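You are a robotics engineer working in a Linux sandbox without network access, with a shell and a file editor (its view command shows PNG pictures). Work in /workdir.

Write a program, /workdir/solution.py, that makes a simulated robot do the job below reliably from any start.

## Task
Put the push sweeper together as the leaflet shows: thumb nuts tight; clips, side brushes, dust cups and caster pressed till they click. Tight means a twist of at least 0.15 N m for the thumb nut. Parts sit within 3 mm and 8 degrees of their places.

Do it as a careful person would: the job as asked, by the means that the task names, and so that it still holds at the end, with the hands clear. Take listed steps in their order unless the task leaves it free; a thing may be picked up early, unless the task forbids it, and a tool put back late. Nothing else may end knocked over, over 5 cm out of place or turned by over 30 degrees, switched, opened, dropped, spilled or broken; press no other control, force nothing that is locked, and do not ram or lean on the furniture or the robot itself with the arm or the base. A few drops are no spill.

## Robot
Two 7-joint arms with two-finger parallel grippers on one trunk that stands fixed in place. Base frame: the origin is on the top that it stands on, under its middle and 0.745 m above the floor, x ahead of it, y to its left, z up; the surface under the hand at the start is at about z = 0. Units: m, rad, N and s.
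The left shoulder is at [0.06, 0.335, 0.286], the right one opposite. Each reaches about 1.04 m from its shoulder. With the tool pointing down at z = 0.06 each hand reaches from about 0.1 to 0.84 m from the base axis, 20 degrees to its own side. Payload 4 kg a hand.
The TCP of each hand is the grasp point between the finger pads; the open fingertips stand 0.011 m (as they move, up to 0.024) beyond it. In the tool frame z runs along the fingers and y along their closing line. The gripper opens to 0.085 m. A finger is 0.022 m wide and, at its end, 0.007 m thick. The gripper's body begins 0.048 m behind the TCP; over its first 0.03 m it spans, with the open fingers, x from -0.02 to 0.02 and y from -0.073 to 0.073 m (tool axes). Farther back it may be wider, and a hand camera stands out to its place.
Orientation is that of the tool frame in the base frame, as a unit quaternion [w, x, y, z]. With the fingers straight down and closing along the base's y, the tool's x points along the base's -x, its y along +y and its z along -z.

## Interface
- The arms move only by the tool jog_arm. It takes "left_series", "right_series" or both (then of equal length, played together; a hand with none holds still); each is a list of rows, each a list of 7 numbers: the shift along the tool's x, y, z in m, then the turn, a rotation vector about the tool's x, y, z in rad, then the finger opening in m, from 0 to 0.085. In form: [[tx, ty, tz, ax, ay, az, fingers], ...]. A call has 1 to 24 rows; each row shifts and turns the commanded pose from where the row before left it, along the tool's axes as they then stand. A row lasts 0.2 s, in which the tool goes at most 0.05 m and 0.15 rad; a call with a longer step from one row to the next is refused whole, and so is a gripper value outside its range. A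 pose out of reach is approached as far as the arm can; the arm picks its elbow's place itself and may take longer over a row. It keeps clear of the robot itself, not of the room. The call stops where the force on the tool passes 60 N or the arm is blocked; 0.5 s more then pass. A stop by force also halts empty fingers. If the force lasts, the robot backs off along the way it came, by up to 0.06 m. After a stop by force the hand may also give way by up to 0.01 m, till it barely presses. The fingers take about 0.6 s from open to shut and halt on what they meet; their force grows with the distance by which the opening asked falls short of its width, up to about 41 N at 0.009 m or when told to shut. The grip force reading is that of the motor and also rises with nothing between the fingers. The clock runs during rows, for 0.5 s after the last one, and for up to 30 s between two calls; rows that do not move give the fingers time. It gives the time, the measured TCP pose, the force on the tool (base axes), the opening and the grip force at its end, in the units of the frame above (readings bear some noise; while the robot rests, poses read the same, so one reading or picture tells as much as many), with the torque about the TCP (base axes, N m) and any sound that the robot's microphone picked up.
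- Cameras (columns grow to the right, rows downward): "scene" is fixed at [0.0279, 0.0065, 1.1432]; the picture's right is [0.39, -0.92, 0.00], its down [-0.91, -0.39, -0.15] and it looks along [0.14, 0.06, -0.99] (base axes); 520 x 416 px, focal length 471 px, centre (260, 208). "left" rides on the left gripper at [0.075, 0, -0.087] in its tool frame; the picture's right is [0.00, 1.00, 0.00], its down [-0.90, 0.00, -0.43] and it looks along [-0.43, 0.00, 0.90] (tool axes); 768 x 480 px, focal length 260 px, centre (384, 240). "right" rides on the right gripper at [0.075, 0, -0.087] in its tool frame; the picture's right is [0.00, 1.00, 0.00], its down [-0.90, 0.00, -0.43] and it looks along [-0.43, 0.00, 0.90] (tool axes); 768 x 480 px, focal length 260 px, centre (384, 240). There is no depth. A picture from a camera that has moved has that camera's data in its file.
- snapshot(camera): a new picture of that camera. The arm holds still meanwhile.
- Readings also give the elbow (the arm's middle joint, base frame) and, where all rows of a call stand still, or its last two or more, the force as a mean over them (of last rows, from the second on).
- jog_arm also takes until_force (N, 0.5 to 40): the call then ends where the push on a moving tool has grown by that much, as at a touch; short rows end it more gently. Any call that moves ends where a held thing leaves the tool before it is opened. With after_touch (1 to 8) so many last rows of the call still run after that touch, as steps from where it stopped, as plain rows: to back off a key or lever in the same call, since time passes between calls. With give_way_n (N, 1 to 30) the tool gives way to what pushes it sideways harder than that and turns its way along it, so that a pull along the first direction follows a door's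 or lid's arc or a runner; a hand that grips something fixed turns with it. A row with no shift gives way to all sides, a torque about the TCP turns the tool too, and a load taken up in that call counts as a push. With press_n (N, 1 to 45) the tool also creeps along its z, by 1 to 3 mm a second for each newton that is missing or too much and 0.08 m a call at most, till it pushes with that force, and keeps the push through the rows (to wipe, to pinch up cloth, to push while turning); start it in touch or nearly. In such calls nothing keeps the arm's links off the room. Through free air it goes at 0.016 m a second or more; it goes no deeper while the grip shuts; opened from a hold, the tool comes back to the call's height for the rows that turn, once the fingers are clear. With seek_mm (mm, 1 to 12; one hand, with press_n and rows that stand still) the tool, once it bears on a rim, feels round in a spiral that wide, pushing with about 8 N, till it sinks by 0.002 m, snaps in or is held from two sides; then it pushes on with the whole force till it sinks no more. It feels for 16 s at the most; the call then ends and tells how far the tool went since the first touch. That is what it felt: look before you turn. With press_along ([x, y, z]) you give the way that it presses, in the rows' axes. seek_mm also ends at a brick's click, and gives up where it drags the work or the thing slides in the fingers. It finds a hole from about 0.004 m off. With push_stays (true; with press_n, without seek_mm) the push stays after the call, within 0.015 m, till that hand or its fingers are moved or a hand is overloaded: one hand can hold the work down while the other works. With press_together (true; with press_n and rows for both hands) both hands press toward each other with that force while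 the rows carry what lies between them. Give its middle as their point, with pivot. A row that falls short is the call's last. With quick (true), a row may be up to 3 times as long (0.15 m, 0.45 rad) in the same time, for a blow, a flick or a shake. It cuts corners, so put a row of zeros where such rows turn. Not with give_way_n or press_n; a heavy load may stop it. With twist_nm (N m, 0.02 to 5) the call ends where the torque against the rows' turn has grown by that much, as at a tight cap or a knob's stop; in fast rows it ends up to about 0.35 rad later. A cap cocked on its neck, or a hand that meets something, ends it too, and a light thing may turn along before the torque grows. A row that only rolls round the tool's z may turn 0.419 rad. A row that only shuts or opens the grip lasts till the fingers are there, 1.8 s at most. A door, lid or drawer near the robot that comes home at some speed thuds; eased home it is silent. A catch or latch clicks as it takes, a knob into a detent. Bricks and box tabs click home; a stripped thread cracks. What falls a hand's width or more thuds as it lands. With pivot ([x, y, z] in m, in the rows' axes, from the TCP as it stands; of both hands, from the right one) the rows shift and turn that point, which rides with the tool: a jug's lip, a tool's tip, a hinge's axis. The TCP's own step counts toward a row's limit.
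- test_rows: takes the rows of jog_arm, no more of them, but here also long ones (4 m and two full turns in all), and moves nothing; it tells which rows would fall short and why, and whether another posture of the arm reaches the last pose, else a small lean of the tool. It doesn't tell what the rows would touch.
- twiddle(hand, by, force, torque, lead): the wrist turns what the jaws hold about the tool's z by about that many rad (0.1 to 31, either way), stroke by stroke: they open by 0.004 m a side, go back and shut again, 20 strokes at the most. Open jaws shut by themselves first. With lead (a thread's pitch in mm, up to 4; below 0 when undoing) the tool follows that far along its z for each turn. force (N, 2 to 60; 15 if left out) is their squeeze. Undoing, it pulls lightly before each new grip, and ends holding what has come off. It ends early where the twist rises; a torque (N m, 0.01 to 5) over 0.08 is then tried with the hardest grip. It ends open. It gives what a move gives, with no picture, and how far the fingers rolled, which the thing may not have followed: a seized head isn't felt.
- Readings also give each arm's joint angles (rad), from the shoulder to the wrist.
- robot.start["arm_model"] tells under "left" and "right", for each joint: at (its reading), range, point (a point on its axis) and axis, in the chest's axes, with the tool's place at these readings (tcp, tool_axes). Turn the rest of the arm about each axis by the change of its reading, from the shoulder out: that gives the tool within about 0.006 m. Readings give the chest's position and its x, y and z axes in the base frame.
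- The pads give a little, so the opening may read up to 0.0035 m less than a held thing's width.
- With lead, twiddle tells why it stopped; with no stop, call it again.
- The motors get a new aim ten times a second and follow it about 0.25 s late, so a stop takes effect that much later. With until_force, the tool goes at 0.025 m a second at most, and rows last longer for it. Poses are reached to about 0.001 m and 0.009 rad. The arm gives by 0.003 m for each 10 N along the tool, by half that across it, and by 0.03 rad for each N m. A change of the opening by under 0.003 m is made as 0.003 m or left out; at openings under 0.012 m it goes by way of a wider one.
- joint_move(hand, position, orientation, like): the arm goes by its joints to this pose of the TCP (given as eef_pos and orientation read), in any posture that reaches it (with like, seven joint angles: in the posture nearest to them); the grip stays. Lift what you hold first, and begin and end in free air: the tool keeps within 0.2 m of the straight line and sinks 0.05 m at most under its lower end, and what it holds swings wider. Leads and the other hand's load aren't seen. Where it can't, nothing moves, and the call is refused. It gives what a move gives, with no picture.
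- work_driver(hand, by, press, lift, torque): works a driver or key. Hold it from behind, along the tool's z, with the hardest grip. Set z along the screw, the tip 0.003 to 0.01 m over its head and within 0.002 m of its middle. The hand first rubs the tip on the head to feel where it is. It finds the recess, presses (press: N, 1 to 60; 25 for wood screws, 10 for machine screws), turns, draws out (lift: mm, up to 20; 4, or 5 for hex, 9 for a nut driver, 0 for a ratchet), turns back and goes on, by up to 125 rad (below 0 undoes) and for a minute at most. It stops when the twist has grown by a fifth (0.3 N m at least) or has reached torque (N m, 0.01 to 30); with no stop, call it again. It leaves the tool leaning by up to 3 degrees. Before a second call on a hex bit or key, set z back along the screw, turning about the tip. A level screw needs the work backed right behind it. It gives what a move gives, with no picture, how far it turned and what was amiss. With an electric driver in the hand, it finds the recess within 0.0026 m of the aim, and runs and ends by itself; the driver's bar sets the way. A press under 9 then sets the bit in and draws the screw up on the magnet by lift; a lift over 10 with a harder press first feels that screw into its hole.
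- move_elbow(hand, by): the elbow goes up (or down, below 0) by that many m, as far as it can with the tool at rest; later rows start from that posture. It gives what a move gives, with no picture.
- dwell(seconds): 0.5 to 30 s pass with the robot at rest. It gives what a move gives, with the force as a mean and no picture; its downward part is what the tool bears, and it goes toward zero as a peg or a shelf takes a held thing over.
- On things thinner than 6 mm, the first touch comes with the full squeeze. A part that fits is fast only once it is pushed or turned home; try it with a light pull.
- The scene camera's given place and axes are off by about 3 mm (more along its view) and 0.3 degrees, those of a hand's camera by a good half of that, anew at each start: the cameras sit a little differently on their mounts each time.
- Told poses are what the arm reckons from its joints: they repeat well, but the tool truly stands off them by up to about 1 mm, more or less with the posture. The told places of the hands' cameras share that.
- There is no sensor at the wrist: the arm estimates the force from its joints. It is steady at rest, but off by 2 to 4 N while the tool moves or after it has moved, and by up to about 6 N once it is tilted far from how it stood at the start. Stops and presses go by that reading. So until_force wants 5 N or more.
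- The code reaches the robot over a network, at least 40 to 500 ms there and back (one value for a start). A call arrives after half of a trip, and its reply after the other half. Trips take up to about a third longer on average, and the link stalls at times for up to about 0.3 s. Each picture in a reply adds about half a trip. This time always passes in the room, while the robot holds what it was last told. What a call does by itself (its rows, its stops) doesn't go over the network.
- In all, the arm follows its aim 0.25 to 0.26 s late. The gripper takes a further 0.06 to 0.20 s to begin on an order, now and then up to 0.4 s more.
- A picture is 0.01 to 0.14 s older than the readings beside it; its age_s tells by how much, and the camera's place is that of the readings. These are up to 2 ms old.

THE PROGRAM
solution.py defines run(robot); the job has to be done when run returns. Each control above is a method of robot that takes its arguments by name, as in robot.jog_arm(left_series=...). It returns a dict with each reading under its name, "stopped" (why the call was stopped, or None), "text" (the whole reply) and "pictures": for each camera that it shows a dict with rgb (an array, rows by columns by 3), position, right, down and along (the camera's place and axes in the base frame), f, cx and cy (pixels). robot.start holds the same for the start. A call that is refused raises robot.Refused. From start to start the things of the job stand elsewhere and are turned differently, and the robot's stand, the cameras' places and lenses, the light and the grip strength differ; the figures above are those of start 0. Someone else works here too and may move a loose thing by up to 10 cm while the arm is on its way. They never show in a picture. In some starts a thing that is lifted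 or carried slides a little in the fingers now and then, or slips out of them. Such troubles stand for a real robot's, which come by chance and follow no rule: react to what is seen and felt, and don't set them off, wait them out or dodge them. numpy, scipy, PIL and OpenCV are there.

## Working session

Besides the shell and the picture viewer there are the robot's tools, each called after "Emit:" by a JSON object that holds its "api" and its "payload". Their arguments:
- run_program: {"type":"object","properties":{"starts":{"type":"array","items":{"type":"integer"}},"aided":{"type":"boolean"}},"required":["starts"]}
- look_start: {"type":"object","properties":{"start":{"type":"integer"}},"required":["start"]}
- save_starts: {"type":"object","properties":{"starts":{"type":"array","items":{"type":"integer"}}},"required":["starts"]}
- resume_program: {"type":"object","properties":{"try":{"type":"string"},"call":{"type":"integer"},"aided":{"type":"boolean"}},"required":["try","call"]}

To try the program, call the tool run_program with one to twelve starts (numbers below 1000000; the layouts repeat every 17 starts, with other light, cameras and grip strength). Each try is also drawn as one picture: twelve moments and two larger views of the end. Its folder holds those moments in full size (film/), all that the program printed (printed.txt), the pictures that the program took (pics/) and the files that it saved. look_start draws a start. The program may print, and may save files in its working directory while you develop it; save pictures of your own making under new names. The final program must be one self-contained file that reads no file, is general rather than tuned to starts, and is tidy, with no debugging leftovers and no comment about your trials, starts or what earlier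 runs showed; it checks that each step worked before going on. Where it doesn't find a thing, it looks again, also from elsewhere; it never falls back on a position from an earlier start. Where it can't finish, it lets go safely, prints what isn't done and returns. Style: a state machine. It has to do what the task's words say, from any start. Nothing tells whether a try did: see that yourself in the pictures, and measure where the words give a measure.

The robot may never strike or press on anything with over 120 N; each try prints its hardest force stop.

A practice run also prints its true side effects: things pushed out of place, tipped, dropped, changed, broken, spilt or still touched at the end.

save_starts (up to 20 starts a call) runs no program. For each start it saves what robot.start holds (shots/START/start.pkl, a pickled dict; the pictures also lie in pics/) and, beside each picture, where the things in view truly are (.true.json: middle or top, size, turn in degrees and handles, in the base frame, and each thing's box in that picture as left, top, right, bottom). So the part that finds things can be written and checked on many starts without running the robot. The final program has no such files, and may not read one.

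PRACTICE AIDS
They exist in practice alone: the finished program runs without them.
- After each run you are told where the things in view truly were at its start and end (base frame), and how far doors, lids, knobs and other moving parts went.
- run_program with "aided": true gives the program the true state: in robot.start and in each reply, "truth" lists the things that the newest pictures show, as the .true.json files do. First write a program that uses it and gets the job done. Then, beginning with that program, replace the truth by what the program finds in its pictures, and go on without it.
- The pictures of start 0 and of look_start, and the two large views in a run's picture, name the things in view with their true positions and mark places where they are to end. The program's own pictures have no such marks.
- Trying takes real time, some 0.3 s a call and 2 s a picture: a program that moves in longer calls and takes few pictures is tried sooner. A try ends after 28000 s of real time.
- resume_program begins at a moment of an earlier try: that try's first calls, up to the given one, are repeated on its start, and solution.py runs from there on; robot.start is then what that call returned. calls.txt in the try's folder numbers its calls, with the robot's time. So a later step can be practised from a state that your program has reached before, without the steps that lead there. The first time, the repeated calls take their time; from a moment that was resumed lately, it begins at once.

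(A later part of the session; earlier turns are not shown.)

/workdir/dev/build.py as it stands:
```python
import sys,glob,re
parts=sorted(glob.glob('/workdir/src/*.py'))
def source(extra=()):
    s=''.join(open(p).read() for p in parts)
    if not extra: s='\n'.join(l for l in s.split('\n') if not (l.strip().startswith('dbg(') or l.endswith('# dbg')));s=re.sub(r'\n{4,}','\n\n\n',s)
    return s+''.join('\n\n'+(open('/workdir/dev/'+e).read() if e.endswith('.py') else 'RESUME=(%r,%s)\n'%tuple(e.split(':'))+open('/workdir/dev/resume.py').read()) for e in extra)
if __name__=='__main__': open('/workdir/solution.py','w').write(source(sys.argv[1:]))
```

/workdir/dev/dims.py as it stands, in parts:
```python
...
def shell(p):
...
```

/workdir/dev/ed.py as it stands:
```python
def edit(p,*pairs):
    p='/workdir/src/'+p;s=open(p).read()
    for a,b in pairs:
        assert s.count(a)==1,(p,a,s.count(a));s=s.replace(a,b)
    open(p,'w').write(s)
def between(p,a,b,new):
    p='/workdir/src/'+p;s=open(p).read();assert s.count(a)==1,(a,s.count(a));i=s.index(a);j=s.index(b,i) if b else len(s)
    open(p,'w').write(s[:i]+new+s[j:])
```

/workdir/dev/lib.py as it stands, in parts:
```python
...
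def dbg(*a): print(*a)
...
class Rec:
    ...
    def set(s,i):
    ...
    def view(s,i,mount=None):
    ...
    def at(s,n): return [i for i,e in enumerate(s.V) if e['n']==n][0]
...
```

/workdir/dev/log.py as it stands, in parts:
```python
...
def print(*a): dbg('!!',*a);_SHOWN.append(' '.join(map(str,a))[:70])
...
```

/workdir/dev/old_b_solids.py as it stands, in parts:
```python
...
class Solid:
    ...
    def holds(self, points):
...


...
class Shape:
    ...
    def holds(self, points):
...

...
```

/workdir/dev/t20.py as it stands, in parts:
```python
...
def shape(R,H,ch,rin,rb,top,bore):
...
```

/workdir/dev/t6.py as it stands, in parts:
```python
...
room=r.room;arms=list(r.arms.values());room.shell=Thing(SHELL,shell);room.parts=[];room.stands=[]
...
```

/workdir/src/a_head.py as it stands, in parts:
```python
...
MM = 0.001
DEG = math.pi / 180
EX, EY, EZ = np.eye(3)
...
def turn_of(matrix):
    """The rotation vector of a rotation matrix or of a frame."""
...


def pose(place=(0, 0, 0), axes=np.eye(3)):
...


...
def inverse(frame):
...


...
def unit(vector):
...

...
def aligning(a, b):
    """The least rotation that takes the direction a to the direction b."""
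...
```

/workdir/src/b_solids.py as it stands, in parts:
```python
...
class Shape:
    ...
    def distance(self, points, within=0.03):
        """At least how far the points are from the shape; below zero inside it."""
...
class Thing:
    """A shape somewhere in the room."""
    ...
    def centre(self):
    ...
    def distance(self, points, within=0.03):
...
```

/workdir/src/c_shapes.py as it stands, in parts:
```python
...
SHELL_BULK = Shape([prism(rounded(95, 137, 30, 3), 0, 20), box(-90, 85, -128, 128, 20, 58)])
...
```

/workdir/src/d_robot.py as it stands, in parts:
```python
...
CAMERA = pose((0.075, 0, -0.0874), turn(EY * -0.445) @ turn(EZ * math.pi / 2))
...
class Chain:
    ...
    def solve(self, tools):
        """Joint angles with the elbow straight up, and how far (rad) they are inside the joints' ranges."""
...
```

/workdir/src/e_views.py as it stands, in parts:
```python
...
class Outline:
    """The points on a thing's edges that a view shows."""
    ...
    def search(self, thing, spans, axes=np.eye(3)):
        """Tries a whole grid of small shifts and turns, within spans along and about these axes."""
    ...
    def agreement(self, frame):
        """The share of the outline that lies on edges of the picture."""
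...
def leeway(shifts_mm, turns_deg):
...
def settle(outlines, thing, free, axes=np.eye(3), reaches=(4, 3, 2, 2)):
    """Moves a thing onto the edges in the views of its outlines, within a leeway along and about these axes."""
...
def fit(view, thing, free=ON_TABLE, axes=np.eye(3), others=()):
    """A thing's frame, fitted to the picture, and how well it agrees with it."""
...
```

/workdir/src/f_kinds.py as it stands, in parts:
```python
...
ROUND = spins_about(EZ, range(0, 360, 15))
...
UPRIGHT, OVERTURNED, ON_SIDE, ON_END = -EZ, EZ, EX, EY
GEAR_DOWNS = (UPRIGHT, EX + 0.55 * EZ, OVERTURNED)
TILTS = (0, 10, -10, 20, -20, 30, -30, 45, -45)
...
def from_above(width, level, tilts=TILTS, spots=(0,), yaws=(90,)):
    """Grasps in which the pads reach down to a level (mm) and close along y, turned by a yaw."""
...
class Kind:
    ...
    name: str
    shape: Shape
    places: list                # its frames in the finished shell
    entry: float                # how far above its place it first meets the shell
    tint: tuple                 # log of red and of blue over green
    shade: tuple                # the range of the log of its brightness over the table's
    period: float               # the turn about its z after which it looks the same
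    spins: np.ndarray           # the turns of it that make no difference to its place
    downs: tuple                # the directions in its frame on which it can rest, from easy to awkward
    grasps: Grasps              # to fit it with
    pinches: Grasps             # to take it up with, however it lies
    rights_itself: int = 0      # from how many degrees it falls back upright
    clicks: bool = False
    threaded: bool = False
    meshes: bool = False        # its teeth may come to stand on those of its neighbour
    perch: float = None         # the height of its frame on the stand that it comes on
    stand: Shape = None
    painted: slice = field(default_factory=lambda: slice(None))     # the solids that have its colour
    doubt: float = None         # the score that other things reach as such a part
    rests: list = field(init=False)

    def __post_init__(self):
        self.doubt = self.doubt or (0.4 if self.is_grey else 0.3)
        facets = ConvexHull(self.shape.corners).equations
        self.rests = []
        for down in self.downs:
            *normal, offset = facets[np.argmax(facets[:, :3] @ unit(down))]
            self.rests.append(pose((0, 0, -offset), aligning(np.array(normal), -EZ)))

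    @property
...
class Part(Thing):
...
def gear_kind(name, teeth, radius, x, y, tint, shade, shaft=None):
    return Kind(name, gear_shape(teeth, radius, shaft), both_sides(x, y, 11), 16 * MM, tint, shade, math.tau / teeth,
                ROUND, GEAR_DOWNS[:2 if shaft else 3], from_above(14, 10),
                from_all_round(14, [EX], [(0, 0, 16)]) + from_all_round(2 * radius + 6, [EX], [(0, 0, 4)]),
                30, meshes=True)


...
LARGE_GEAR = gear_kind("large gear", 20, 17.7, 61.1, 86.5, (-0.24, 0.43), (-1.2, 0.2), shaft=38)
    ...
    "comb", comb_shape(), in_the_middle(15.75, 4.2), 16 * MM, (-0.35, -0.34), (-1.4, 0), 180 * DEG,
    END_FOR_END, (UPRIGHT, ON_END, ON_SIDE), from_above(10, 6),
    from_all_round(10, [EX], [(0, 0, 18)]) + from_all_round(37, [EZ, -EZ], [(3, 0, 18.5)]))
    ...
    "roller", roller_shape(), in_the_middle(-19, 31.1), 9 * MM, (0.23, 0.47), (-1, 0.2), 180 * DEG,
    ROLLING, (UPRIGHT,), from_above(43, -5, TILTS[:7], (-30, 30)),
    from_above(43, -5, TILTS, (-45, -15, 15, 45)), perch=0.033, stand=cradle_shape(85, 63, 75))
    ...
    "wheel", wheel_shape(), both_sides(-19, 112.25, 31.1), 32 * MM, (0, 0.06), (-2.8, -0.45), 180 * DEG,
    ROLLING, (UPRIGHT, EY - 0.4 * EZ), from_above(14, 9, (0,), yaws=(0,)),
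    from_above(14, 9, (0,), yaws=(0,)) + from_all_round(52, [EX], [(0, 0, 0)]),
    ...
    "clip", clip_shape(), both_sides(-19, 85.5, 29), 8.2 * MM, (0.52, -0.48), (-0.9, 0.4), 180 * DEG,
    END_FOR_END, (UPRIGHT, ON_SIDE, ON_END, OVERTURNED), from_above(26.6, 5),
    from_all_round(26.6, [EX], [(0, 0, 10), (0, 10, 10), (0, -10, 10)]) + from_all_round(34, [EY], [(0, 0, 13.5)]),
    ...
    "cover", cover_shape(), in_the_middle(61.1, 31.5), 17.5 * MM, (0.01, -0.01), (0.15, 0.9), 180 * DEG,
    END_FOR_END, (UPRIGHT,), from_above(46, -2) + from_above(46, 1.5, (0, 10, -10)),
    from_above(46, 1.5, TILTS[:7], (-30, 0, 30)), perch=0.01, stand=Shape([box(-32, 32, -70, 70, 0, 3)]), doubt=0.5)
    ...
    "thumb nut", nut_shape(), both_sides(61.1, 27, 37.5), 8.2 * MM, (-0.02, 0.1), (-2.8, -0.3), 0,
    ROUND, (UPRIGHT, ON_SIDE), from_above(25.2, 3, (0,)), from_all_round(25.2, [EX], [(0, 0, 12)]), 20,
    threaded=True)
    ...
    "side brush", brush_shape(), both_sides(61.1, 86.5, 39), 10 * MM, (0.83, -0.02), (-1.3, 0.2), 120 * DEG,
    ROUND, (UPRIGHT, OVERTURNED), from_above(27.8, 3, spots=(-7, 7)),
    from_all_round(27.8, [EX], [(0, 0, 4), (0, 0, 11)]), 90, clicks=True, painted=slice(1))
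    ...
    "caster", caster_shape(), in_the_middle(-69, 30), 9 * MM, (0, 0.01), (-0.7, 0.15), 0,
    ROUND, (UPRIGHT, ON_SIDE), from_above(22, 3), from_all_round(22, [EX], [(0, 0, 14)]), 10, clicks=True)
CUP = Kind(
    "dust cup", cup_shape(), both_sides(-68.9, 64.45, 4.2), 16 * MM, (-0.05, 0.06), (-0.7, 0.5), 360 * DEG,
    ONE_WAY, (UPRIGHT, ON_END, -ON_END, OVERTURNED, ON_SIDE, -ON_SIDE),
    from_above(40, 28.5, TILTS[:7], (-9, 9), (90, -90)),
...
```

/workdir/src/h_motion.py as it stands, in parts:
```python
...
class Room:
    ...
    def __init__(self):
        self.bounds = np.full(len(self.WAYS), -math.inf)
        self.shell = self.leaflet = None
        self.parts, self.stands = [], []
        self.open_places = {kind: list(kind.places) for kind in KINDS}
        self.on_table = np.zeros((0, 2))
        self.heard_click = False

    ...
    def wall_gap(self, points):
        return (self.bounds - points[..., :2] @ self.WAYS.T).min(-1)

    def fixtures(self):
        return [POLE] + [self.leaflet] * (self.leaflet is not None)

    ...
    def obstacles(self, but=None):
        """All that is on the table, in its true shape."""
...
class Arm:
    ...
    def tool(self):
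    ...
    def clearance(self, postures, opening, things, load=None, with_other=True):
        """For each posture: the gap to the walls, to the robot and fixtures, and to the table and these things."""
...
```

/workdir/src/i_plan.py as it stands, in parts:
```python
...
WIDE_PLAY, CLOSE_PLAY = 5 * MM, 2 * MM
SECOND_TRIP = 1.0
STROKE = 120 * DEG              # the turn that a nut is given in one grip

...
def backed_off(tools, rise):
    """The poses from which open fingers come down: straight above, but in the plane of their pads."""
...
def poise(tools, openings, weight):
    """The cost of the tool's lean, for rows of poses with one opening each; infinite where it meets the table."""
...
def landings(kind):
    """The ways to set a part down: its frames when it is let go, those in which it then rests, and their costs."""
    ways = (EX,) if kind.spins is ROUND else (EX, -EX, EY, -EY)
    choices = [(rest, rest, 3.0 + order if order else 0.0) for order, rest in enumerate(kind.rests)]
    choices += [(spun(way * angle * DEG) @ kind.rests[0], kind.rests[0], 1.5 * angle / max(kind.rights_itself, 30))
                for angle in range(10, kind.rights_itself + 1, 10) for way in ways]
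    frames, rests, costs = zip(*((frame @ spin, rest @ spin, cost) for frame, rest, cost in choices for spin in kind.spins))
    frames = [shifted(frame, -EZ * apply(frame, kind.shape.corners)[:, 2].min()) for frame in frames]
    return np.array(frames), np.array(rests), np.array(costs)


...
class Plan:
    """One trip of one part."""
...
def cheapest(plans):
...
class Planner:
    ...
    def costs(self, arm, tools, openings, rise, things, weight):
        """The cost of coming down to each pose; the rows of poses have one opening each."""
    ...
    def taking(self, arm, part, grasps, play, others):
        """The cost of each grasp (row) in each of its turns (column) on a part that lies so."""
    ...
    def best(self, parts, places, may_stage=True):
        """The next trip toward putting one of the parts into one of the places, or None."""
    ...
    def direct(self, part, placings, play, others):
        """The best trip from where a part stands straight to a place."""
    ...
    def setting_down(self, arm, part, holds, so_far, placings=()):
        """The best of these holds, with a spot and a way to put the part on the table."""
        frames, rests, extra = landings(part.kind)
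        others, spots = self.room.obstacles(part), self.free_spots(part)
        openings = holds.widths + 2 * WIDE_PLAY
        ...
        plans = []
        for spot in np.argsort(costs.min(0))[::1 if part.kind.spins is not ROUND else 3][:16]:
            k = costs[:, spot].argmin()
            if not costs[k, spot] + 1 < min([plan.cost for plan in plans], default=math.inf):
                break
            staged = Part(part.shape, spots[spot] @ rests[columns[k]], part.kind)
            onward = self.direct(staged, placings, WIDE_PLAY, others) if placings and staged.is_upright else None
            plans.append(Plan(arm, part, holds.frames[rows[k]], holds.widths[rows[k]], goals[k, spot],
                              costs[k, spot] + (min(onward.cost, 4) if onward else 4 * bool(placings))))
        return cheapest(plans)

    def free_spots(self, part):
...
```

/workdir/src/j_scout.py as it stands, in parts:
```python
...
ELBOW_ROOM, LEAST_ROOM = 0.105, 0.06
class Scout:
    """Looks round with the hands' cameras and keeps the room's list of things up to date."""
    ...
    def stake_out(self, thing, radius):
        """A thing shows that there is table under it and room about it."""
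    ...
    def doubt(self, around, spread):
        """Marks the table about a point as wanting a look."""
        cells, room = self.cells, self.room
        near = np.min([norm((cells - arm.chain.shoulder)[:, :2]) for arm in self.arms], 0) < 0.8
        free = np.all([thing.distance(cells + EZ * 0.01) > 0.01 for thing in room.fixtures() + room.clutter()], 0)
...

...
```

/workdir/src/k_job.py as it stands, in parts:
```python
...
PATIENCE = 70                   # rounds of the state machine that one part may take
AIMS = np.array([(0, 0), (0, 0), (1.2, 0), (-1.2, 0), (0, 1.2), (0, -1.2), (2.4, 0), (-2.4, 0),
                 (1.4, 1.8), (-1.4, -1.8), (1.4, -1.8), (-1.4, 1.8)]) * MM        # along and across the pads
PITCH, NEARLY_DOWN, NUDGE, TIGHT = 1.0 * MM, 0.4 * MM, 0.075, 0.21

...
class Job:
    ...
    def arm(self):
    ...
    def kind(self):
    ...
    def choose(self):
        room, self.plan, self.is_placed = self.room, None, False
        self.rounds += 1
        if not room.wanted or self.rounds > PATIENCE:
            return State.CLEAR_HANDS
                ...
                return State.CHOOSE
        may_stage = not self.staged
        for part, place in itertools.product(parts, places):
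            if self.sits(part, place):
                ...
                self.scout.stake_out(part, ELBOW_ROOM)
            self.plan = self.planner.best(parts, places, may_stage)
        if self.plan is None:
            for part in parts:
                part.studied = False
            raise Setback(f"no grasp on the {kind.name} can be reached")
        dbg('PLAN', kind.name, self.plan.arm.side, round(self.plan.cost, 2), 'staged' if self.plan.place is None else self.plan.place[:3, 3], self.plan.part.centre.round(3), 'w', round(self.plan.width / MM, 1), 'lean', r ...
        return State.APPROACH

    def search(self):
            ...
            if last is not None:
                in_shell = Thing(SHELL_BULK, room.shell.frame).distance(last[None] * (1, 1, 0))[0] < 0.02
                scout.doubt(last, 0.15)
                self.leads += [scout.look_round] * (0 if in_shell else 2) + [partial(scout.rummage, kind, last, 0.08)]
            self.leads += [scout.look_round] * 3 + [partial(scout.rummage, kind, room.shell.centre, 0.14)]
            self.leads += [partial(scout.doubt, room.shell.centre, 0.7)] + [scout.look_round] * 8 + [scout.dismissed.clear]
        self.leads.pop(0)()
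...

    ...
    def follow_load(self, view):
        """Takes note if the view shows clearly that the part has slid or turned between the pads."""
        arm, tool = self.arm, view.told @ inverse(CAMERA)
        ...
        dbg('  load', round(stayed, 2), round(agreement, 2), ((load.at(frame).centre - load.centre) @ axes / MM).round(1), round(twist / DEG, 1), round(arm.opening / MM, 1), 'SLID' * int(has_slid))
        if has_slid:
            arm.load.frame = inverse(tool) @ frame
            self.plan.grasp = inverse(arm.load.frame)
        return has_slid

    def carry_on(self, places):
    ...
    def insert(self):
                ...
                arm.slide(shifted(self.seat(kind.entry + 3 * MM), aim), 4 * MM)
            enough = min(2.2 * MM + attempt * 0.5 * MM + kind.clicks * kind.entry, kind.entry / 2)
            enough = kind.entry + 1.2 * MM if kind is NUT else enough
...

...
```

```bash
cd /workdir/dev; cat > t44.py <<'EOF'
import sys,re,glob,collections
T=collections.defaultdict(list)
for d in sorted(sum((glob.glob('/workdir/runs/'+g) for g in sys.argv[1:]),[])):
    k=None;cur=None
    try: L=open(d+'/log.txt').read().split('\n')
    except: continue
    for l in L:
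        m=re.search(r'PLAN (.*?) (left|right)',l)
        if m:k=m.group(1)
        m=re.search(r'insert (\d+) gap ([-\d.]+)',l)
        if m:
            if m.group(1)=='0': T[k].append([])
            T[k][-1].append(float(m.group(2)))
for k,v in T.items(): print(k,len(v),'first',sum(len(x)==1 for x in v),'final gaps',min(x[-1] for x in v),max(x[-1] for x in v),[x for x in v if len(x)>1])
EOF
python t44.py '01[2345]_*'
cat > t45.py <<'EOF'
from lib import *
import collections
out=collections.defaultdict(list)
for run in ('015_start0','015_start5','015_start2','015_start3','014_start4','014_start1'):
    r=Rec(run);last=None
    for i,e in enumerate(r.V):
        if not e['load']: last=None;continue
        v=r.view(i);a=v.arm;tool=v.told@inverse(CAMERA);p=a.load.at(tool@a.load.frame);ax=a.level_axes;o=Outline(v,p)
        f=settle([o],p,leeway((1.5,0.5,2),(1,3,1.5)),ax,(4,3,2,2,2));d=np.r_[(p.at(f).centre-p.centre)@ax/MM,turn_of(f@inverse(p.frame))@ax/DEG]
        row=np.r_[o.agreement(p.frame),o.agreement(f),d]
        if last is not None and last is not False: out[p.kind.name].append((last,row));last=False
        elif last is None: last=row
for k,v in out.items():
    A=np.array(v);print(k,len(A),'agree',np.median(A[:,1,:2],0),'mean',A[:,1,2:].mean(0).round(1),'sd',A[:,1,2:].std(0).round(1),'repeat',((A[:,0]-A[:,1])[:,2:].std(0)/1.4).round(2))
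EOF
python t45.py
```

```text
small gear 16 first 16 final gaps -0.1 2.4 []
middle gear 16 first 15 final gaps 0.4 1.6 [[15.5, 0.5]]
large gear 16 first 14 final gaps -0.1 2.6 [[18.0, 2.6], [15.8, 2.2]]
comb 9 first 7 final gaps -0.1 14.1 [[16.0, 15.8, 15.8, 16.1, 13.3, 13.3, 14.9, 15.0, 15.1, 15.0, 15.0, 13.6, 13.1, 12.7, 12.2, 14.3, 14.2, 14.1], [13.1, 13.3, 13.5, -0.1]]
roller 9 first 9 final gaps 0.5 2.6 []
wheel 16 first 15 final gaps -0.6 1.9 [[6.0, 5.9, 8.2, 1.8]]
clip 15 first 14 final gaps 1.0 10.6 [[14.2, 14.6, 11.5, 10.6]]
cover 4 first 4 final gaps 0.1 0.7 []
thumb nut 6 first 6 final gaps 5.4 6.5 []
side brush 4 first 3 final gaps 0.7 1.5 [[5.5, 0.7]]
caster 2 first 2 final gaps 0.9 1.4 []
dust cup 5 first 2 final gaps 1.2 7.5 [[10.7, 10.8, 11.1, 10.5, 11.9, 6.4], [10.2, 9.9, 4.7], [9.6, 7.5]]
small gear 12 agree [0.644 0.75 ] mean [-0.1 -0.   0.4  0.  -0.2 -0.1] sd [0.4 0.1 0.4 0.2 0.3 0.3] repeat [0.19 0.07 0.18 0.11 0.18 0.14]
middle gear 12 agree [0.587 0.748] mean [-0.   0.   0.4  0.  -0.5  0. ] sd [0.5 0.2 0.4 0.3 0.3 0.3] repeat [0.29 0.06 0.24 0.14 0.45 0.19]
large gear 13 agree [0.523 0.604] mean [-0.2  0.   0.4  0.1 -0.4 -0.1] sd [0.3 0.2 0.5 0.3 1.3 0.4] repeat [0.17 0.08 0.23 0.26 1.03 0.23]
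comb 6 agree [0.517 0.7  ] mean [ 0.2 -0.   0.  -0.2  0.2  0.1] sd [0.5 0.3 0.4 0.2 0.6 0.4] repeat [0.1  0.14 0.36 0.25 0.32 0.1 ]
roller 7 agree [0.448 0.615] mean [ 0.2 -0.   1.1  0.1  0.5 -0.1] sd [0.5 0.1 0.6 0.1 0.6 0.3] repeat [0.2  0.05 0.19 0.05 0.2  0.05]
wheel 12 agree [0.586 0.619] mean [-0.2 -0.   0.8 -0.  -0.2  0.1] sd [0.4 0.1 0.9 0.2 0.3 0.3] repeat [0.22 0.07 0.27 0.15 0.17 0.29]
clip 22 agree [0.688 0.855] mean [ 0.1 -0.  -0.3  0.   0.4 -0.2] sd [0.6 0.1 0.8 0.1 1.1 0.3] repeat [0.41 0.07 0.54 0.11 1.04 0.2 ]
cover 4 agree [0.713 0.935] mean [ 0.   0.1  0.4  0.1 -0.1 -0. ] sd [0.2 0.2 0.1 0.1 0.  0. ] repeat [0.01 0.01 0.02 0.09 0.01 0.01]
thumb nut 7 agree [0.429 0.58 ] mean [ 0.1 -0.   0.   0.   0.1 -0. ] sd [0.3 0.2 0.4 0.1 0.7 0. ] repeat [0.11 0.03 0.23 0.06 0.55 0.02]
side brush 4 agree [0.66  0.743] mean [ 0.2 -0.2 -0.1  0.  -0.1 -0. ] sd [0.3 0.1 0.2 0.1 0.6 0.3] repeat [0.17 0.04 0.17 0.05 0.26 0.17]
caster 2 agree [0.452 0.659] mean [-0.4 -0.1  1.   0.2  2.2 -0. ] sd [0.4 0.1 0.6 0.1 0.2 0. ] repeat [0.05 0.01 0.04 0.   0.09 0.01]
dust cup 6 agree [0.517 0.823] mean [ 0.1 -0.2 -0.2 -0.   0.2 -0.5] sd [0.9 0.1 1.3 0.4 1.1 0.2] repeat [0.35 0.08 0.38 0.23 0.55 0.11]
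```

```bash
cd /workdir/dev; cat > k.py <<'EOF'
from ed import *
edit('k_job.py',
('''AIMS = np.array([(0, 0), (0, 0), (1.2, 0), (-1.2, 0), (0, 1.2), (0, -1.2), (2.4, 0), (-2.4, 0),
                 (1.4, 1.8), (-1.4, -1.8), (1.4, -1.8), (-1.4, 1.8)]) * MM        # along and across the pads
''','''AIMS = np.array([(0, 0), (0, 0), (0.8, 0), (-0.8, 0), (0, 0.8), (0, -0.8), (1.7, 0), (-1.7, 0), (1, 1.5), (-1, -1.5),
                 (1, -1.5), (-1, 1.5), (2.7, 0), (-2.7, 0)]) * MM        # along and across the pads
'''),
('''        if has_slid:
            arm.load.frame = inverse(tool) @ frame
            self.plan.grasp = inverse(arm.load.frame)
        return has_slid
''','''        load = load.at(frame) if has_slid else load
        if load.shape.radius > 0.04:        # a long part shows even how it has settled
            frame, agreement = fit(view, load, leeway((1.5, 0.5, 2), (1, 3, 1.5)), axes)
            dbg('  settled', round(agreement, 2), ((load.at(frame).centre - load.centre) @ axes / MM).round(1), (turn_of(frame @ inverse(load.frame)) @ axes / DEG).round(1))
            load = load.at(frame) if agreement > 0.62 else load
        arm.load.frame = inverse(tool) @ load.frame
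        self.plan.grasp = inverse(arm.load.frame)
        return has_slid
'''),
('''        """Takes note if the view shows clearly that the part has slid or turned between the pads."""''',
 '''        """Takes note of how the part lies between the pads; tells whether it has slid or turned there."""'''),
('''min(2.2 * MM + attempt * 0.5 * MM + kind.clicks * kind.entry, kind.entry / 2)''','''min((2.2 + 0.4 * attempt + 1.3 * kind.clicks) * MM, kind.entry / 2)'''),
('''        may_stage = not self.staged
''','''        parts, may_stage = [part for part in parts if room.is_in_shell(part.centre)][:1] or parts, not self.staged
'''),
('''                in_shell = Thing(SHELL_BULK, room.shell.frame).distance(last[None] * (1, 1, 0))[0] < 0.02
                scout.doubt(last, 0.15)
                self.leads += [scout.look_round] * (0 if in_shell else 2) + [partial(scout.rummage, kind, last, 0.08)]
''','''                scout.doubt(last, 0.15)
                self.leads += [scout.look_round] * (0 if room.is_in_shell(last, 0.02) else 2)
                self.leads += [partial(scout.rummage, kind, last, 0.08)]
'''))
edit('h_motion.py',('''    def fixtures(self):''','''    def is_in_shell(self, point, margin=MM):
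        return Thing(SHELL_BULK, self.shell.frame).distance(point[None] * (1, 1, 0))[0] < margin

    def fixtures(self):'''))
EOF
python k.py; cd ..; python dev/show.py '014_start4' 'PLAN|!!' | cut -c1-150 | head -30; python dev/show.py '013_start4' 'PLAN|!!' | cut -c1-150 | head -20; cat dev/t6.py
```

```text
## 014_start4
[40] PLAN small gear right 0.53 [0.006 -0.09 0.011] [0.333 -0.247 0.01] w 14.0 lean 0 0
[44] !! GRASP: the small gear is no longer where it was
[53] PLAN small gear left 0.72 [0.006 0.09 0.011] [0.307 -0.301 0.01] w 14.0 lean 0 0
[82] PLAN small gear left 0.84 [0.006 -0.09 0.011] [0.325 0.344 0.01] w 14.0 lean 0 0
[109] PLAN middle gear left 0.45 [0.028 0.076 0.011] [0.415 0.303 0.01] w 14.0 lean 0 0
[136] PLAN middle gear right 2.62 [0.028 -0.076 0.011] [0.128 -0.242 0.01] w 14.0 lean 30 30
[168] PLAN large gear right 4.06 [0.061 -0.087 0.011] [0.16 0.418 0.019] w 14.0 lean 30 30
[201] !! CHOOSE: no grasp on the large gear can be reached
[209] !! CHOOSE: no grasp on the large gear can be reached
[228] !! CHOOSE: no grasp on the large gear can be reached
[241] !! CHOOSE: no grasp on the large gear can be reached
[265] PLAN large gear right 1.78 staged [0.334 -0.131 0.031] w 14.0 lean 2 0
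[297] PLAN large gear right 0.6 [0.061 0.087 0.011] [0.361 -0.249 0.019] w 14.0 lean 1 0
[315] !! ALIGN: the shell doesn't show where it should be
[333] PLAN large gear left 0.72 [0.061 0.087 0.011] [0.36 -0.25 0.019] w 14.0 lean 0 0
[363] PLAN comb left 0.44 [0.016 0. 0.004] [0.315 0.226 0.018] w 10.0 lean 0 0
[409] PLAN roller right 2.5 [-0.019 0. 0.031] [0.45 -0.288 0.033] w 43.0 lean 10 22
[491] PLAN wheel right 0.36 [-0.019 0.112 0.031] [0.451 -0.396 0.033] w 14.0 lean 0 0
[506] !! ALIGN: the wheel has slipped out
[524] PLAN wheel right 0.42 [-0.019 0.112 0.031] [0.452 -0.446 0.033] w 14.0 lean 0 0
[532] PLAN wheel right 0.92 [-0.019 0.112 0.031] [0.45 -0.448 0.031] w 14.0 lean 0 0
[564] PLAN wheel right 3.18 staged [0.507 -0.285 0.014] w 52.0 lean 22 45
[600] PLAN wheel right 0.66 [-0.019 -0.112 0.031] [0.362 -0.25 0.026] w 14.0 lean 20 0
[632] PLAN clip left 0.23 [-0.019 0.086 0.029] [0.432 0.244 0.008] w 26.6 lean 0 0
[661] !! RELEASE: the left hand falls short of its aim
[715] !! SEARCH: there is no room to take a look
[716] !! not done: clip (2), cover (1), thumb nut (2), side brush (2), caster (1), dust cup (2)
## 013_start4
[35] PLAN small gear right 0.56 [0.006 0.09 0.011] [0.335 -0.247 0.01] tilt 0
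[114] PLAN small gear left 0.94 [0.006 -0.09 0.011] [0.326 0.344 0.01] tilt 10
[140] PLAN middle gear left 0.47 [0.028 0.076 0.011] [0.415 0.303 0.01] tilt 0
[193] PLAN middle gear right 2.32 [0.028 -0.076 0.011] [0.129 -0.24 0.01] tilt 30
[218] PLAN large gear left 2.87 [0.061 0.087 0.011] [0.16 0.418 0.019] tilt 30
[225] !! setback: the large gear is no longer where it was
[229] PLAN large gear right 4.37 staged [0.122 0.498 0.019] tilt 45
[251] PLAN large gear right 0.49 [0.061 -0.087 0.011] [0.36 -0.27 0.019] tilt 0
[304] !! setback: no grasp on the large gear can be reached
[304] PLAN comb left 0.44 [0.016 0. 0.004] [0.315 0.226 0.018] tilt 0
[358] PLAN roller right 2.02 [-0.019 0. 0.031] [0.461 -0.293 0.021] tilt 10
[363] PLAN roller right 2.02 [-0.019 0. 0.031] [0.451 -0.289 0.033] tilt 10
[418] PLAN wheel right 0.36 [-0.019 0.112 0.031] [0.31 -0.18 0.033] tilt 10
[425] !! setback: the wheel is not in the fingers
[429] PLAN wheel right 0.62 [-0.019 0.112 0.031] [0.369 -0.144 0.026] tilt 10
[436] !! setback: the wheel is not in the fingers
[442] !! setback: no grasp on the wheel can be reached
[442] PLAN clip left 0.23 [-0.019 0.086 0.029] [0.432 0.245 0.008] tilt 0
[501] PLAN clip right 4.3 staged [0.164 -0.336 0.008] tilt 45
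from lib import *
import lib;lib.dbg=lambda *a:None
# offline survey + plan of a whole job
r=Rec(sys.argv[1]);first=min(i for i,e in enumerate(r.V) if any(p[2] for p in e['parts']) or e['load'])
mounts={e['side']:e['mount'] for e in r.V[:first]};shell=r.V[first]['shell']
vs=[r.view(i,mounts[r.V[i]['side']]) for i in range(2,min(first,16))]
room=r.room;arms=list(r.arms.values());room.shell=Thing(SHELL,shell);room.parts=[];room.stands=[]
for a in arms: a.load=None
sc=Scout(room,arms);pl=Planner(room,arms);t=time.time()
for v in vs: sc.notice(v)
print(round(time.time()-t),[(p.kind.name[:7],round(p.evidence,2)) for p in sorted(room.parts,key=lambda p:KINDS.index(p.kind))])
for kind in KINDS:
    places=list(kind.places);staged=False;n=0
    while places and n<6:
        n+=1;parts=sorted((p for p in room.loose if p.kind is kind),key=lambda p:-p.trust-p.evidence)[:len(places)]
        t=time.time();plan=parts and pl.best(parts,places,not staged)
        if not plan: print(kind.name,'NONE',len(parts));break
        T=plan.part.frame@plan.grasp;T2=(room.shell.frame if plan.place is not None else np.eye(4))@plan.goal@plan.grasp
        if plan.cost>2 or time.time()-t>3: print(kind.name,plan.arm.side,round(plan.cost,2),plan.part.centre[:2],'up',plan.part.frame[2,:3],'lean',round(math.acos(-T[2,2]*.9999)/DEG),round(math.acos(-T2[2,2]*.9999)/DEG),('STAGE',plan.goal[:2,3],plan.goal[2,:3]) if plan.place is None else '',round(time.time()-t,1))
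        room.parts.remove(plan.part);room.stands+=[plan.part.stand]*bool(plan.part.stand);p=plan.part.at(plan.goal);p.fitted=plan.place is not None
        if not p.fitted:
            up=p.frame[2,2]>math.cos((kind.rights_itself+1)*DEG)
            if up: p.frame=flat_pose(*p.frame[:2,3],yaw_of(p.frame))@kind.rests[0]
        room.parts.append(p)
        places=[q for q in places if q is not plan.place];staged=plan.place is None
```

```bash
cd /workdir/dev; cat > t46.py <<'EOF'
from lib import *
import lib;lib.dbg=lambda *a:None
r=Rec('014_start4');i=min(range(len(r.V)),key=lambda i:abs(r.V[i]['n']-209));r.set(i+1);room=r.room;arms=list(r.arms.values())
for a in arms:a.load=None
for p in room.loose:
    if p.is_sure: print(p.kind.name,p.centre,round(p.evidence,2),p.studied,p.frame[2,:3])
print('bounds',room.bounds[::4],'shoulder',arms[1].chain.shoulder)
g=min([p for p in room.loose if p.kind is LARGE_GEAR],key=lambda p:p.centre[1]);sc=Scout(room,arms);sc.stake_out(g,ELBOW_ROOM);print(room.bounds[::4])
arm=arms[1];gr=LARGE_GEAR.grasps+LARGE_GEAR.pinches
tools=(g.frame@ROUND@gr.frames[:,None]).reshape(-1,4,4);ops=np.repeat(gr.widths,len(ROUND))+2*CLOSE_PLAY
ok=np.isfinite(poise(tools[:,None],ops,1.5)[:,0]);print(len(tools),ok.sum());tools,ops=tools[ok],ops[ok]
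for h in (0,0.074):
    q,sl=arm.chain.solve(backed_off(tools,h));print('h',h,'reach',(sl>0.05).sum())
    w,rb,tb=arm.clearance(q,0.018,room.obstacles(g),with_other=False)
    good=(sl>0.05);print(' walls',(good&(w>-0.012)).sum(),'robot',(good&(rb>0.006)).sum(),'table',(good&(tb>0)).sum(),'all',(good&(w>-0.012)&(rb>0.006)&(tb>0)).sum())
    c=good&(rb>0.006)&(tb>0)
    if c.any(): k=np.flatnonzero(c)[w[c].argmax()];print('  best wall',w[k],q[k],tools[k][:3,2])
    c=good&(w>-0.012)&(tb>0)
    if c.any(): k=np.flatnonzero(c)[rb[c].argmax()];print('  best robot',rb[k],q[k],tools[k][:3,2])
EOF
python t46.py; ls ../shots/4/pics
```

```text
dust cup [0.338 0.145 0.017] 1 False [ 0. -0.  1.]
wheel [ 0.45  -0.394  0.033] 0.76 False [0. 0. 1.]
wheel [ 0.449 -0.446  0.033] 0.63 False [0. 0. 1.]
thumb nut [ 0.333 -0.472  0.008] 1 False [0. 0. 1.]
side brush [0.454 0.125 0.008] 0.82 False [ 0. -0.  1.]
cover [ 0.459 -0.07   0.013] 1 False [-0. -0.  1.]
roller [ 0.449 -0.289  0.033] 1 False [0. 0. 1.]
clip [0.432 0.245 0.008] 0.92 False [0. 0. 1.]
comb [0.316 0.226 0.018] 1 False [0. 0. 1.]
caster [0.176 0.326 0.011] 1 False [-1.  0.  0.]
clip [ 0.164 -0.335  0.008] 1 False [0. 0. 1.]
side brush [ 0.24  -0.276  0.008] 1 False [-0. -0.  1.]
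bounds [0.742 0.742 0.562 0.467 0.341 0.2   0.2   0.325 0.502 0.597 0.725 0.771] shoulder [ 0.06  -0.33   0.286]
[0.742 0.742 0.562 0.467 0.341 0.2   0.2   0.325 0.502 0.597 0.725 0.771]
11736 2136
h 0 reach 227
 walls 7 robot 217 table 227 all 0
  best wall -0.01881455208271826 [-0.682  0.841 -0.     2.431  0.592  0.675 -0.104] [-0.698  0.118 -0.706]
  best robot -0.0025241934955120074 [-0.146  1.108 -0.     2.445  0.697  0.706  2.841] [-0.813 -0.302 -0.499]
h 0.074 reach 238
 walls 15 robot 238 table 238 all 15
  best wall 0.02905859839793839 [-0.687  0.579 -0.     2.434  0.465  0.9    0.079] [-0.698  0.118 -0.706]
  best robot 0.046139955401420595 [-0.965  0.393 -0.     2.464  0.372  0.781  0.203] [-0.456  0.208 -0.866]
000_left.json
000_left.png
000_left.true.json
000_right.json
000_right.png
000_right.true.json
000_scene.json
000_scene.png
000_scene.true.json
```

View /workdir/shots/4/pics/000_scene.png

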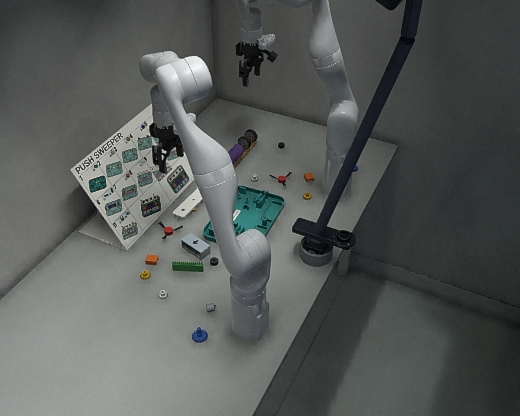

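```bash
cd /workdir; grep -h -c '' runs/01[2-5]_*/log.txt | wc -l; grep -E 'slipped|not in the fingers|SLID' runs/01[2-5]_*/log.txt | cut -c1-140; cd dev; time python t25.py 015_start2 1
```

```text
13
runs/013_start1/log.txt:[263] !! setback: the large gear has slipped out
runs/013_start1/log.txt:[470] !! setback: the wheel has slipped out
runs/013_start4/log.txt:[425] !! setback: the wheel is not in the fingers
runs/013_start4/log.txt:[436] !! setback: the wheel is not in the fingers
runs/013_start5/log.txt:[637] !! setback: the side brush has slipped out
runs/013_start7/log.txt:[267] !! setback: the large gear has slipped out
runs/013_start7/log.txt:[560] !! setback: the cover has slipped out
runs/013_start7/log.txt:[783] !! setback: the dust cup has slipped out
runs/014_start0/log.txt:[127]   SLID
runs/014_start0/log.txt:[367]   SLID
runs/014_start0/log.txt:[371]   SLID
runs/014_start0/log.txt:[376]   SLID
runs/014_start0/log.txt:[385]   SLID
runs/014_start0/log.txt:[606]   SLID
runs/014_start0/log.txt:[612]   SLID
runs/014_start0/log.txt:[614]   SLID
runs/014_start0/log.txt:[621]   SLID
runs/014_start0/log.txt:[634]   SLID
runs/014_start1/log.txt:[57]   SLID
runs/014_start1/log.txt:[216]   SLID
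runs/014_start1/log.txt:[271]   SLID
runs/014_start1/log.txt:[521]   SLID
runs/014_start1/log.txt:[592]   SLID
runs/014_start1/log.txt:[594]   SLID
runs/014_start1/log.txt:[977]   SLID
runs/014_start1/log.txt:[980]   SLID
runs/014_start2/log.txt:[277]   SLID
runs/014_start2/log.txt:[283]   SLID
runs/014_start2/log.txt:[518]   SLID
runs/014_start2/log.txt:[522]   SLID
runs/014_start2/log.txt:[659]   SLID
runs/014_start2/log.txt:[661]   SLID
runs/014_start2/log.txt:[705]   SLID
runs/014_start2/log.txt:[818]   SLID
runs/014_start2/log.txt:[820]   SLID
runs/014_start4/log.txt:[98]   SLID
runs/014_start4/log.txt:[125]   SLID
runs/014_start4/log.txt:[379]   SLID
runs/014_start4/log.txt:[506] !! ALIGN: the wheel has slipped out
runs/014_start4/log.txt:[650]   SLID
runs/014_start4/log.txt:[652]   SLID
runs/015_start0/log.txt:[495] !! GRASP: the cover has slipped out
runs/015_start2/log.txt:[677]   load 0.06 0.63 [5.9 0.  0. ] 8.6 24.0 SLID
runs/015_start5/log.txt:[151] !! GRASP: the middle gear has slipped out
runs/015_start5/log.txt:[429]   load 0.26 0.76 [ 0.   0.  -3.2] 0.9 26.7 SLID
runs/015_start5/log.txt:[967]   load 0.55 0.79 [-0.4 -0.2  0.3] 6.0 39.9 SLID
small gear 0 l 0.7 w14 1>1 0
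small gear 1 l 9.3 w26 1>1 | l 9.3 w26 1>1 | r 9.2 w26 1>1 | l 5.9 w26 29>60 | r 0.7 w14 1>1 8
small gear 2 r 10.0 w26 30>31 | r 9.2 w26 1>1 | l 5.9 w26 29>60 | r 0.7 w14 1>1 7
middle gear 0 r 1.5 w14 10>10 0
middle gear 1 r 9.2 w30 6>6 | r 9.2 w30 6>6 | r 9.2 w30 6>6 | r 9.2 w30 6>6 | r 9.2 w30 6>6 8
middle gear 2 r 9.9 w30 30>24 | r 9.3 w30 9>9 | r 9.2 w30 9>9 | r 9.2 w30 9>9 | r 9.2 w30 9>9 9
large gear 0 l 0.6 w14 1>1 1
large gear 1 l 5.4 w41 44>45 | l 0.8 w14 10>10 3
comb 0 l 2.4 w10 30>30 0
comb 1 r 9.4 w10 15>15 | l 9.3 w10 1>1 | l 3.5 w10 45>45 | l 0.4 w10 1>1 3
comb 2 r 10.2 w37 1>1 | r 10.2 w37 1>1 | r 10.2 w37 1>1 | r 10.2 w37 1>1 | r 10.2 w37 1>1 4
roller 0 l 2.1 w43 10>22 0
wheel 0 l 0.7 w14 1>10 0
wheel 1 l 3.2 w52 27>45 | r 0.7 w14 1>1 3
clip 0 r 0.6 w27 1>1 0
clip 1 l 4.2 w34 30>40 | r 0.8 w27 10>10 1
clip 2 l 4.2 w27 45>45 | l 0.8 w27 10>10 1
clip 3 r 11.3 w27 1>1 | r 11.2 w27 1>1 | r 11.2 w27 1>1 | r 11.2 w27 1>1 | r 11.2 w27 1>1 6
cover 0 l 0.4 w46 1>1 0
thumb nut 0 l 0.3 w25 1>1 0
thumb nut 1 r 3.6 w25 45>35 | l 0.4 w25 1>1 1
side brush 0 r 1.8 w28 10>10 1
side brush 1 r 5.0 w28 45>45 | l 0.4 w28 1>1 3
caster 0 r 0.4 w22 1>1 0
caster 1 r 4.0 w22 30>50 | l 0.6 w22 10>10 2
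dust cup 0 r 1.3 w40 1>1 0
dust cup 1 r 4.7 w40 15>55 | r 1.0 w40 1>1 1
dust cup 2 r 4.1 w40 45>45 | r 1.0 w40 1>1 1
dust cup 3 r 11.1 w40 45>45 | r 5.1 w40 15>55 | r 1.0 w40 1>1 1
dust cup 4 r 11.1 w34 45>45 | l 9.4 w34 1>1 | l 4.4 w40 45>45 | r 1.1 w40 1>1 3
dust cup 5 r 14.2 w34 15>15 | l 12.2 w34 45>45 | l 6.0 w40 15>55 | r 1.0 w40 1>1 2
real	1m10.439s
user	2m11.820s
sys	0m5.763s
```

```bash
cd /workdir/dev; cat > k.py <<'EOF'
from ed import *
edit('f_kinds.py',
('GEAR_DOWNS = (UPRIGHT, EX + 0.55 * EZ, OVERTURNED)','GEAR_DOWNS = ([EX + 0.55 * EZ], [OVERTURNED])'),
('''    downs: tuple                # the directions in its frame on which it can rest, from easy to awkward
''','''    downs: tuple                # the other sides on which it can rest: one trip away from upright, and two
'''),
('''    rests: list = field(init=False)
''','''    rests: list = field(init=False)     # its frames when it lies on the table
    trips: list = field(init=False)     # how many it takes to set it upright from each of them
'''),
('''        self.rests = []
        for down in self.downs:
            *normal, offset = facets[np.argmax(facets[:, :3] @ unit(down))]
            self.rests.append(pose((0, 0, -offset), aligning(np.array(normal), -EZ)))
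''','''        self.rests, self.trips = [], []
        for trips, downs in enumerate([[UPRIGHT], *self.downs]):
            for down in downs:
                *normal, offset = facets[np.argmax(facets[:, :3] @ unit(down))]
                self.rests.append(pose((0, 0, -offset), aligning(np.array(normal), -EZ)))
                self.trips.append(trips)
'''),
('GEAR_DOWNS[:2 if shaft else 3]','GEAR_DOWNS[:1 if shaft else 2]'),
('END_FOR_END, (UPRIGHT, ON_END, ON_SIDE), from','END_FOR_END, ([ON_END], [ON_SIDE]), from'),
('ROLLING, (UPRIGHT,), from_above(43','ROLLING, (), from_above(43'),
('ROLLING, (UPRIGHT, EY - 0.4 * EZ), from','ROLLING, ([EY - 0.4 * EZ],), from'),
('END_FOR_END, (UPRIGHT, ON_SIDE, ON_END, OVERTURNED), from','END_FOR_END, ([ON_SIDE, ON_END], [OVERTURNED]), from'),
('END_FOR_END, (UPRIGHT,), from_above(46','END_FOR_END, (), from_above(46'),
('ROUND, (UPRIGHT, ON_SIDE), from_above(25.2','ROUND, ([ON_SIDE],), from_above(25.2'),
('ROUND, (UPRIGHT, OVERTURNED), from','ROUND, ([OVERTURNED],), from'),
('ROUND, (UPRIGHT, ON_SIDE), from_above(22','ROUND, ([ON_SIDE],), from_above(22'),
('ONE_WAY, (UPRIGHT, ON_END, -ON_END, OVERTURNED, ON_SIDE, -ON_SIDE),','ONE_WAY, ([ON_END, -ON_END], [OVERTURNED, ON_SIDE, -ON_SIDE]),'))
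edit('i_plan.py',
('SECOND_TRIP = 1.0\n','SECOND_TRIP, TURNING_TRIP = 1.0, 5.0         # costs\n'),
('''(rest, rest, 3.0 + order if order else 0.0) for order, rest in enumerate(kind.rests)]''','''(rest, rest, TURNING_TRIP * trips) for rest, trips in zip(kind.rests, kind.trips)]'''),
('''        for spot in np.argsort(costs.min(0))[::1 if part.kind.spins is not ROUND else 3][:16]:
            k = costs[:, spot].argmin()
            if not costs[k, spot] + 1 < min([plan.cost for plan in plans], default=math.inf):
                break
            staged = Part(part.shape, spots[spot] @ rests[columns[k]], part.kind)
            onward = self.direct(staged, placings, WIDE_PLAY, others) if placings and staged.is_upright else None
            plans.append(Plan(arm, part, holds.frames[rows[k]], holds.widths[rows[k]], goals[k, spot],
                              costs[k, spot] + (min(onward.cost, 4) if onward else 4 * bool(placings))))
        return cheapest(plans)
''','''        for spot in np.argsort(costs.min(0))[::2 if part.kind.spins is ROUND else 1][:24]:
            k = costs[:, spot].argmin()
            if not costs[k, spot] + 1 < min([plan.cost for plan in plans], default=math.inf):
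                break
            staged = Part(part.shape, spots[spot] @ rests[columns[k]], part.kind)
            onward = self.outlook(staged, extra[columns[k]], placings, others) if placings else 0
            plans.append(Plan(arm, part, holds.frames[rows[k]], holds.widths[rows[k]], goals[k, spot], costs[k, spot] + onward))
        return cheapest(plans)

    def outlook(self, part, awkwardness, placings, others):
        """Roughly how hard it will be to get any farther with a part that lies so."""
        if part.is_upright:
            plan = self.direct(part, placings, WIDE_PLAY, others)
            return min(plan.cost, 4) if plan else 4
        frames, _, extra = landings(part.kind)
        pinches, better = part.kind.pinches, extra < awkwardness
        putting = poise(frames[better] @ pinches.frames[:, None], pinches.widths + 2 * WIDE_PLAY, 1.5)
        putting = (putting + extra[better] % TURNING_TRIP).min(1)
        rows = np.isfinite(putting)
        return min([5] + [(self.taking(arm, part, pinches[rows], WIDE_PLAY, others).min(1) + putting[rows]).min() - 2
                          for arm in self.arms if rows.any()])
'''))
edit('h_motion.py',
('''        self.shell = self.leaflet = None
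''','''        self.dared = 0.0                    # how far beyond the bounds a part that is hard to get at may lead
        self.shell = self.leaflet = None
'''),
('return (self.bounds - points[..., :2] @ self.WAYS.T).min(-1)','return (self.bounds - points[..., :2] @ self.WAYS.T).min(-1) + self.dared'))
edit('k_job.py',
('''        room, self.plan, self.is_placed = self.room, None, False
        self.rounds += 1
''','''        room, self.plan, self.is_placed, self.room.dared = self.room, None, False, 0.0
        self.rounds += 1
'''),
('''            self.plan = self.planner.best(parts, places, may_stage)
        if self.plan is None:
''','''            self.plan = self.planner.best(parts, places, may_stage)
        while self.plan is None and room.dared < 0.04:
            room.dared += 0.015
            self.plan = self.planner.best(parts, places, may_stage)
        if self.plan is None:
'''))
EOF
python k.py; time python t25.py 015_start2 1 smal midd comb clip dust
```

```text
small gear 0 l 0.7 w14 1>1 0
small gear 1 l 8.1 w26 1>1 | r 6.0 w26 29>60 | r 0.7 w14 1>1 6
small gear 2 r 8.8 w26 30>31 | r 6.0 w26 44>45 | r 0.7 w14 1>1 6
middle gear 0 r 1.5 w14 10>10 0
middle gear 1 r 6.2 w30 36>60 | r 0.8 w14 1>1 2
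middle gear 2 r 8.8 w30 30>24 | l 6.2 w30 36>60 | r 0.8 w14 1>1 6
comb 0 l 0.4 w10 1>1 0
comb 1 l 6.2 w10 1>1 | l 3.5 w10 45>45 | l 0.4 w10 1>1 2
comb 2 l 8.5 w37 45>45 | r 4.0 w10 45>45 | l 0.4 w10 1>1 2
clip 0 l 0.9 w27 10>10 0
clip 1 r 3.9 w34 30>50 | r 0.7 w27 1>1 1
clip 2 r 7.4 w27 15>15 | l 4.7 w27 15>55 | l 0.7 w27 10>10 3
clip 3 l 9.9 w27 45>45 | l 4.2 w27 30>50 | l 0.7 w27 10>10 3
dust cup 0 r 1.0 w40 1>1 0
dust cup 1 r 4.5 w40 30>50 | r 1.0 w40 1>1 1
dust cup 2 r 4.5 w40 30>50 | r 1.0 w40 1>1 1
dust cup 3 l 8.7 w40 45>45 | l 4.7 w40 30>40 | r 0.9 w40 1>1 2
dust cup 4 r 8.2 w34 45>45 | l 4.2 w40 45>45 | r 1.0 w40 1>1 2
dust cup 5 r 8.3 w34 45>45 | l 4.3 w40 45>45 | r 1.1 w40 1>1 2
real	0m39.678s
user	1m15.278s
sys	0m2.412s
```

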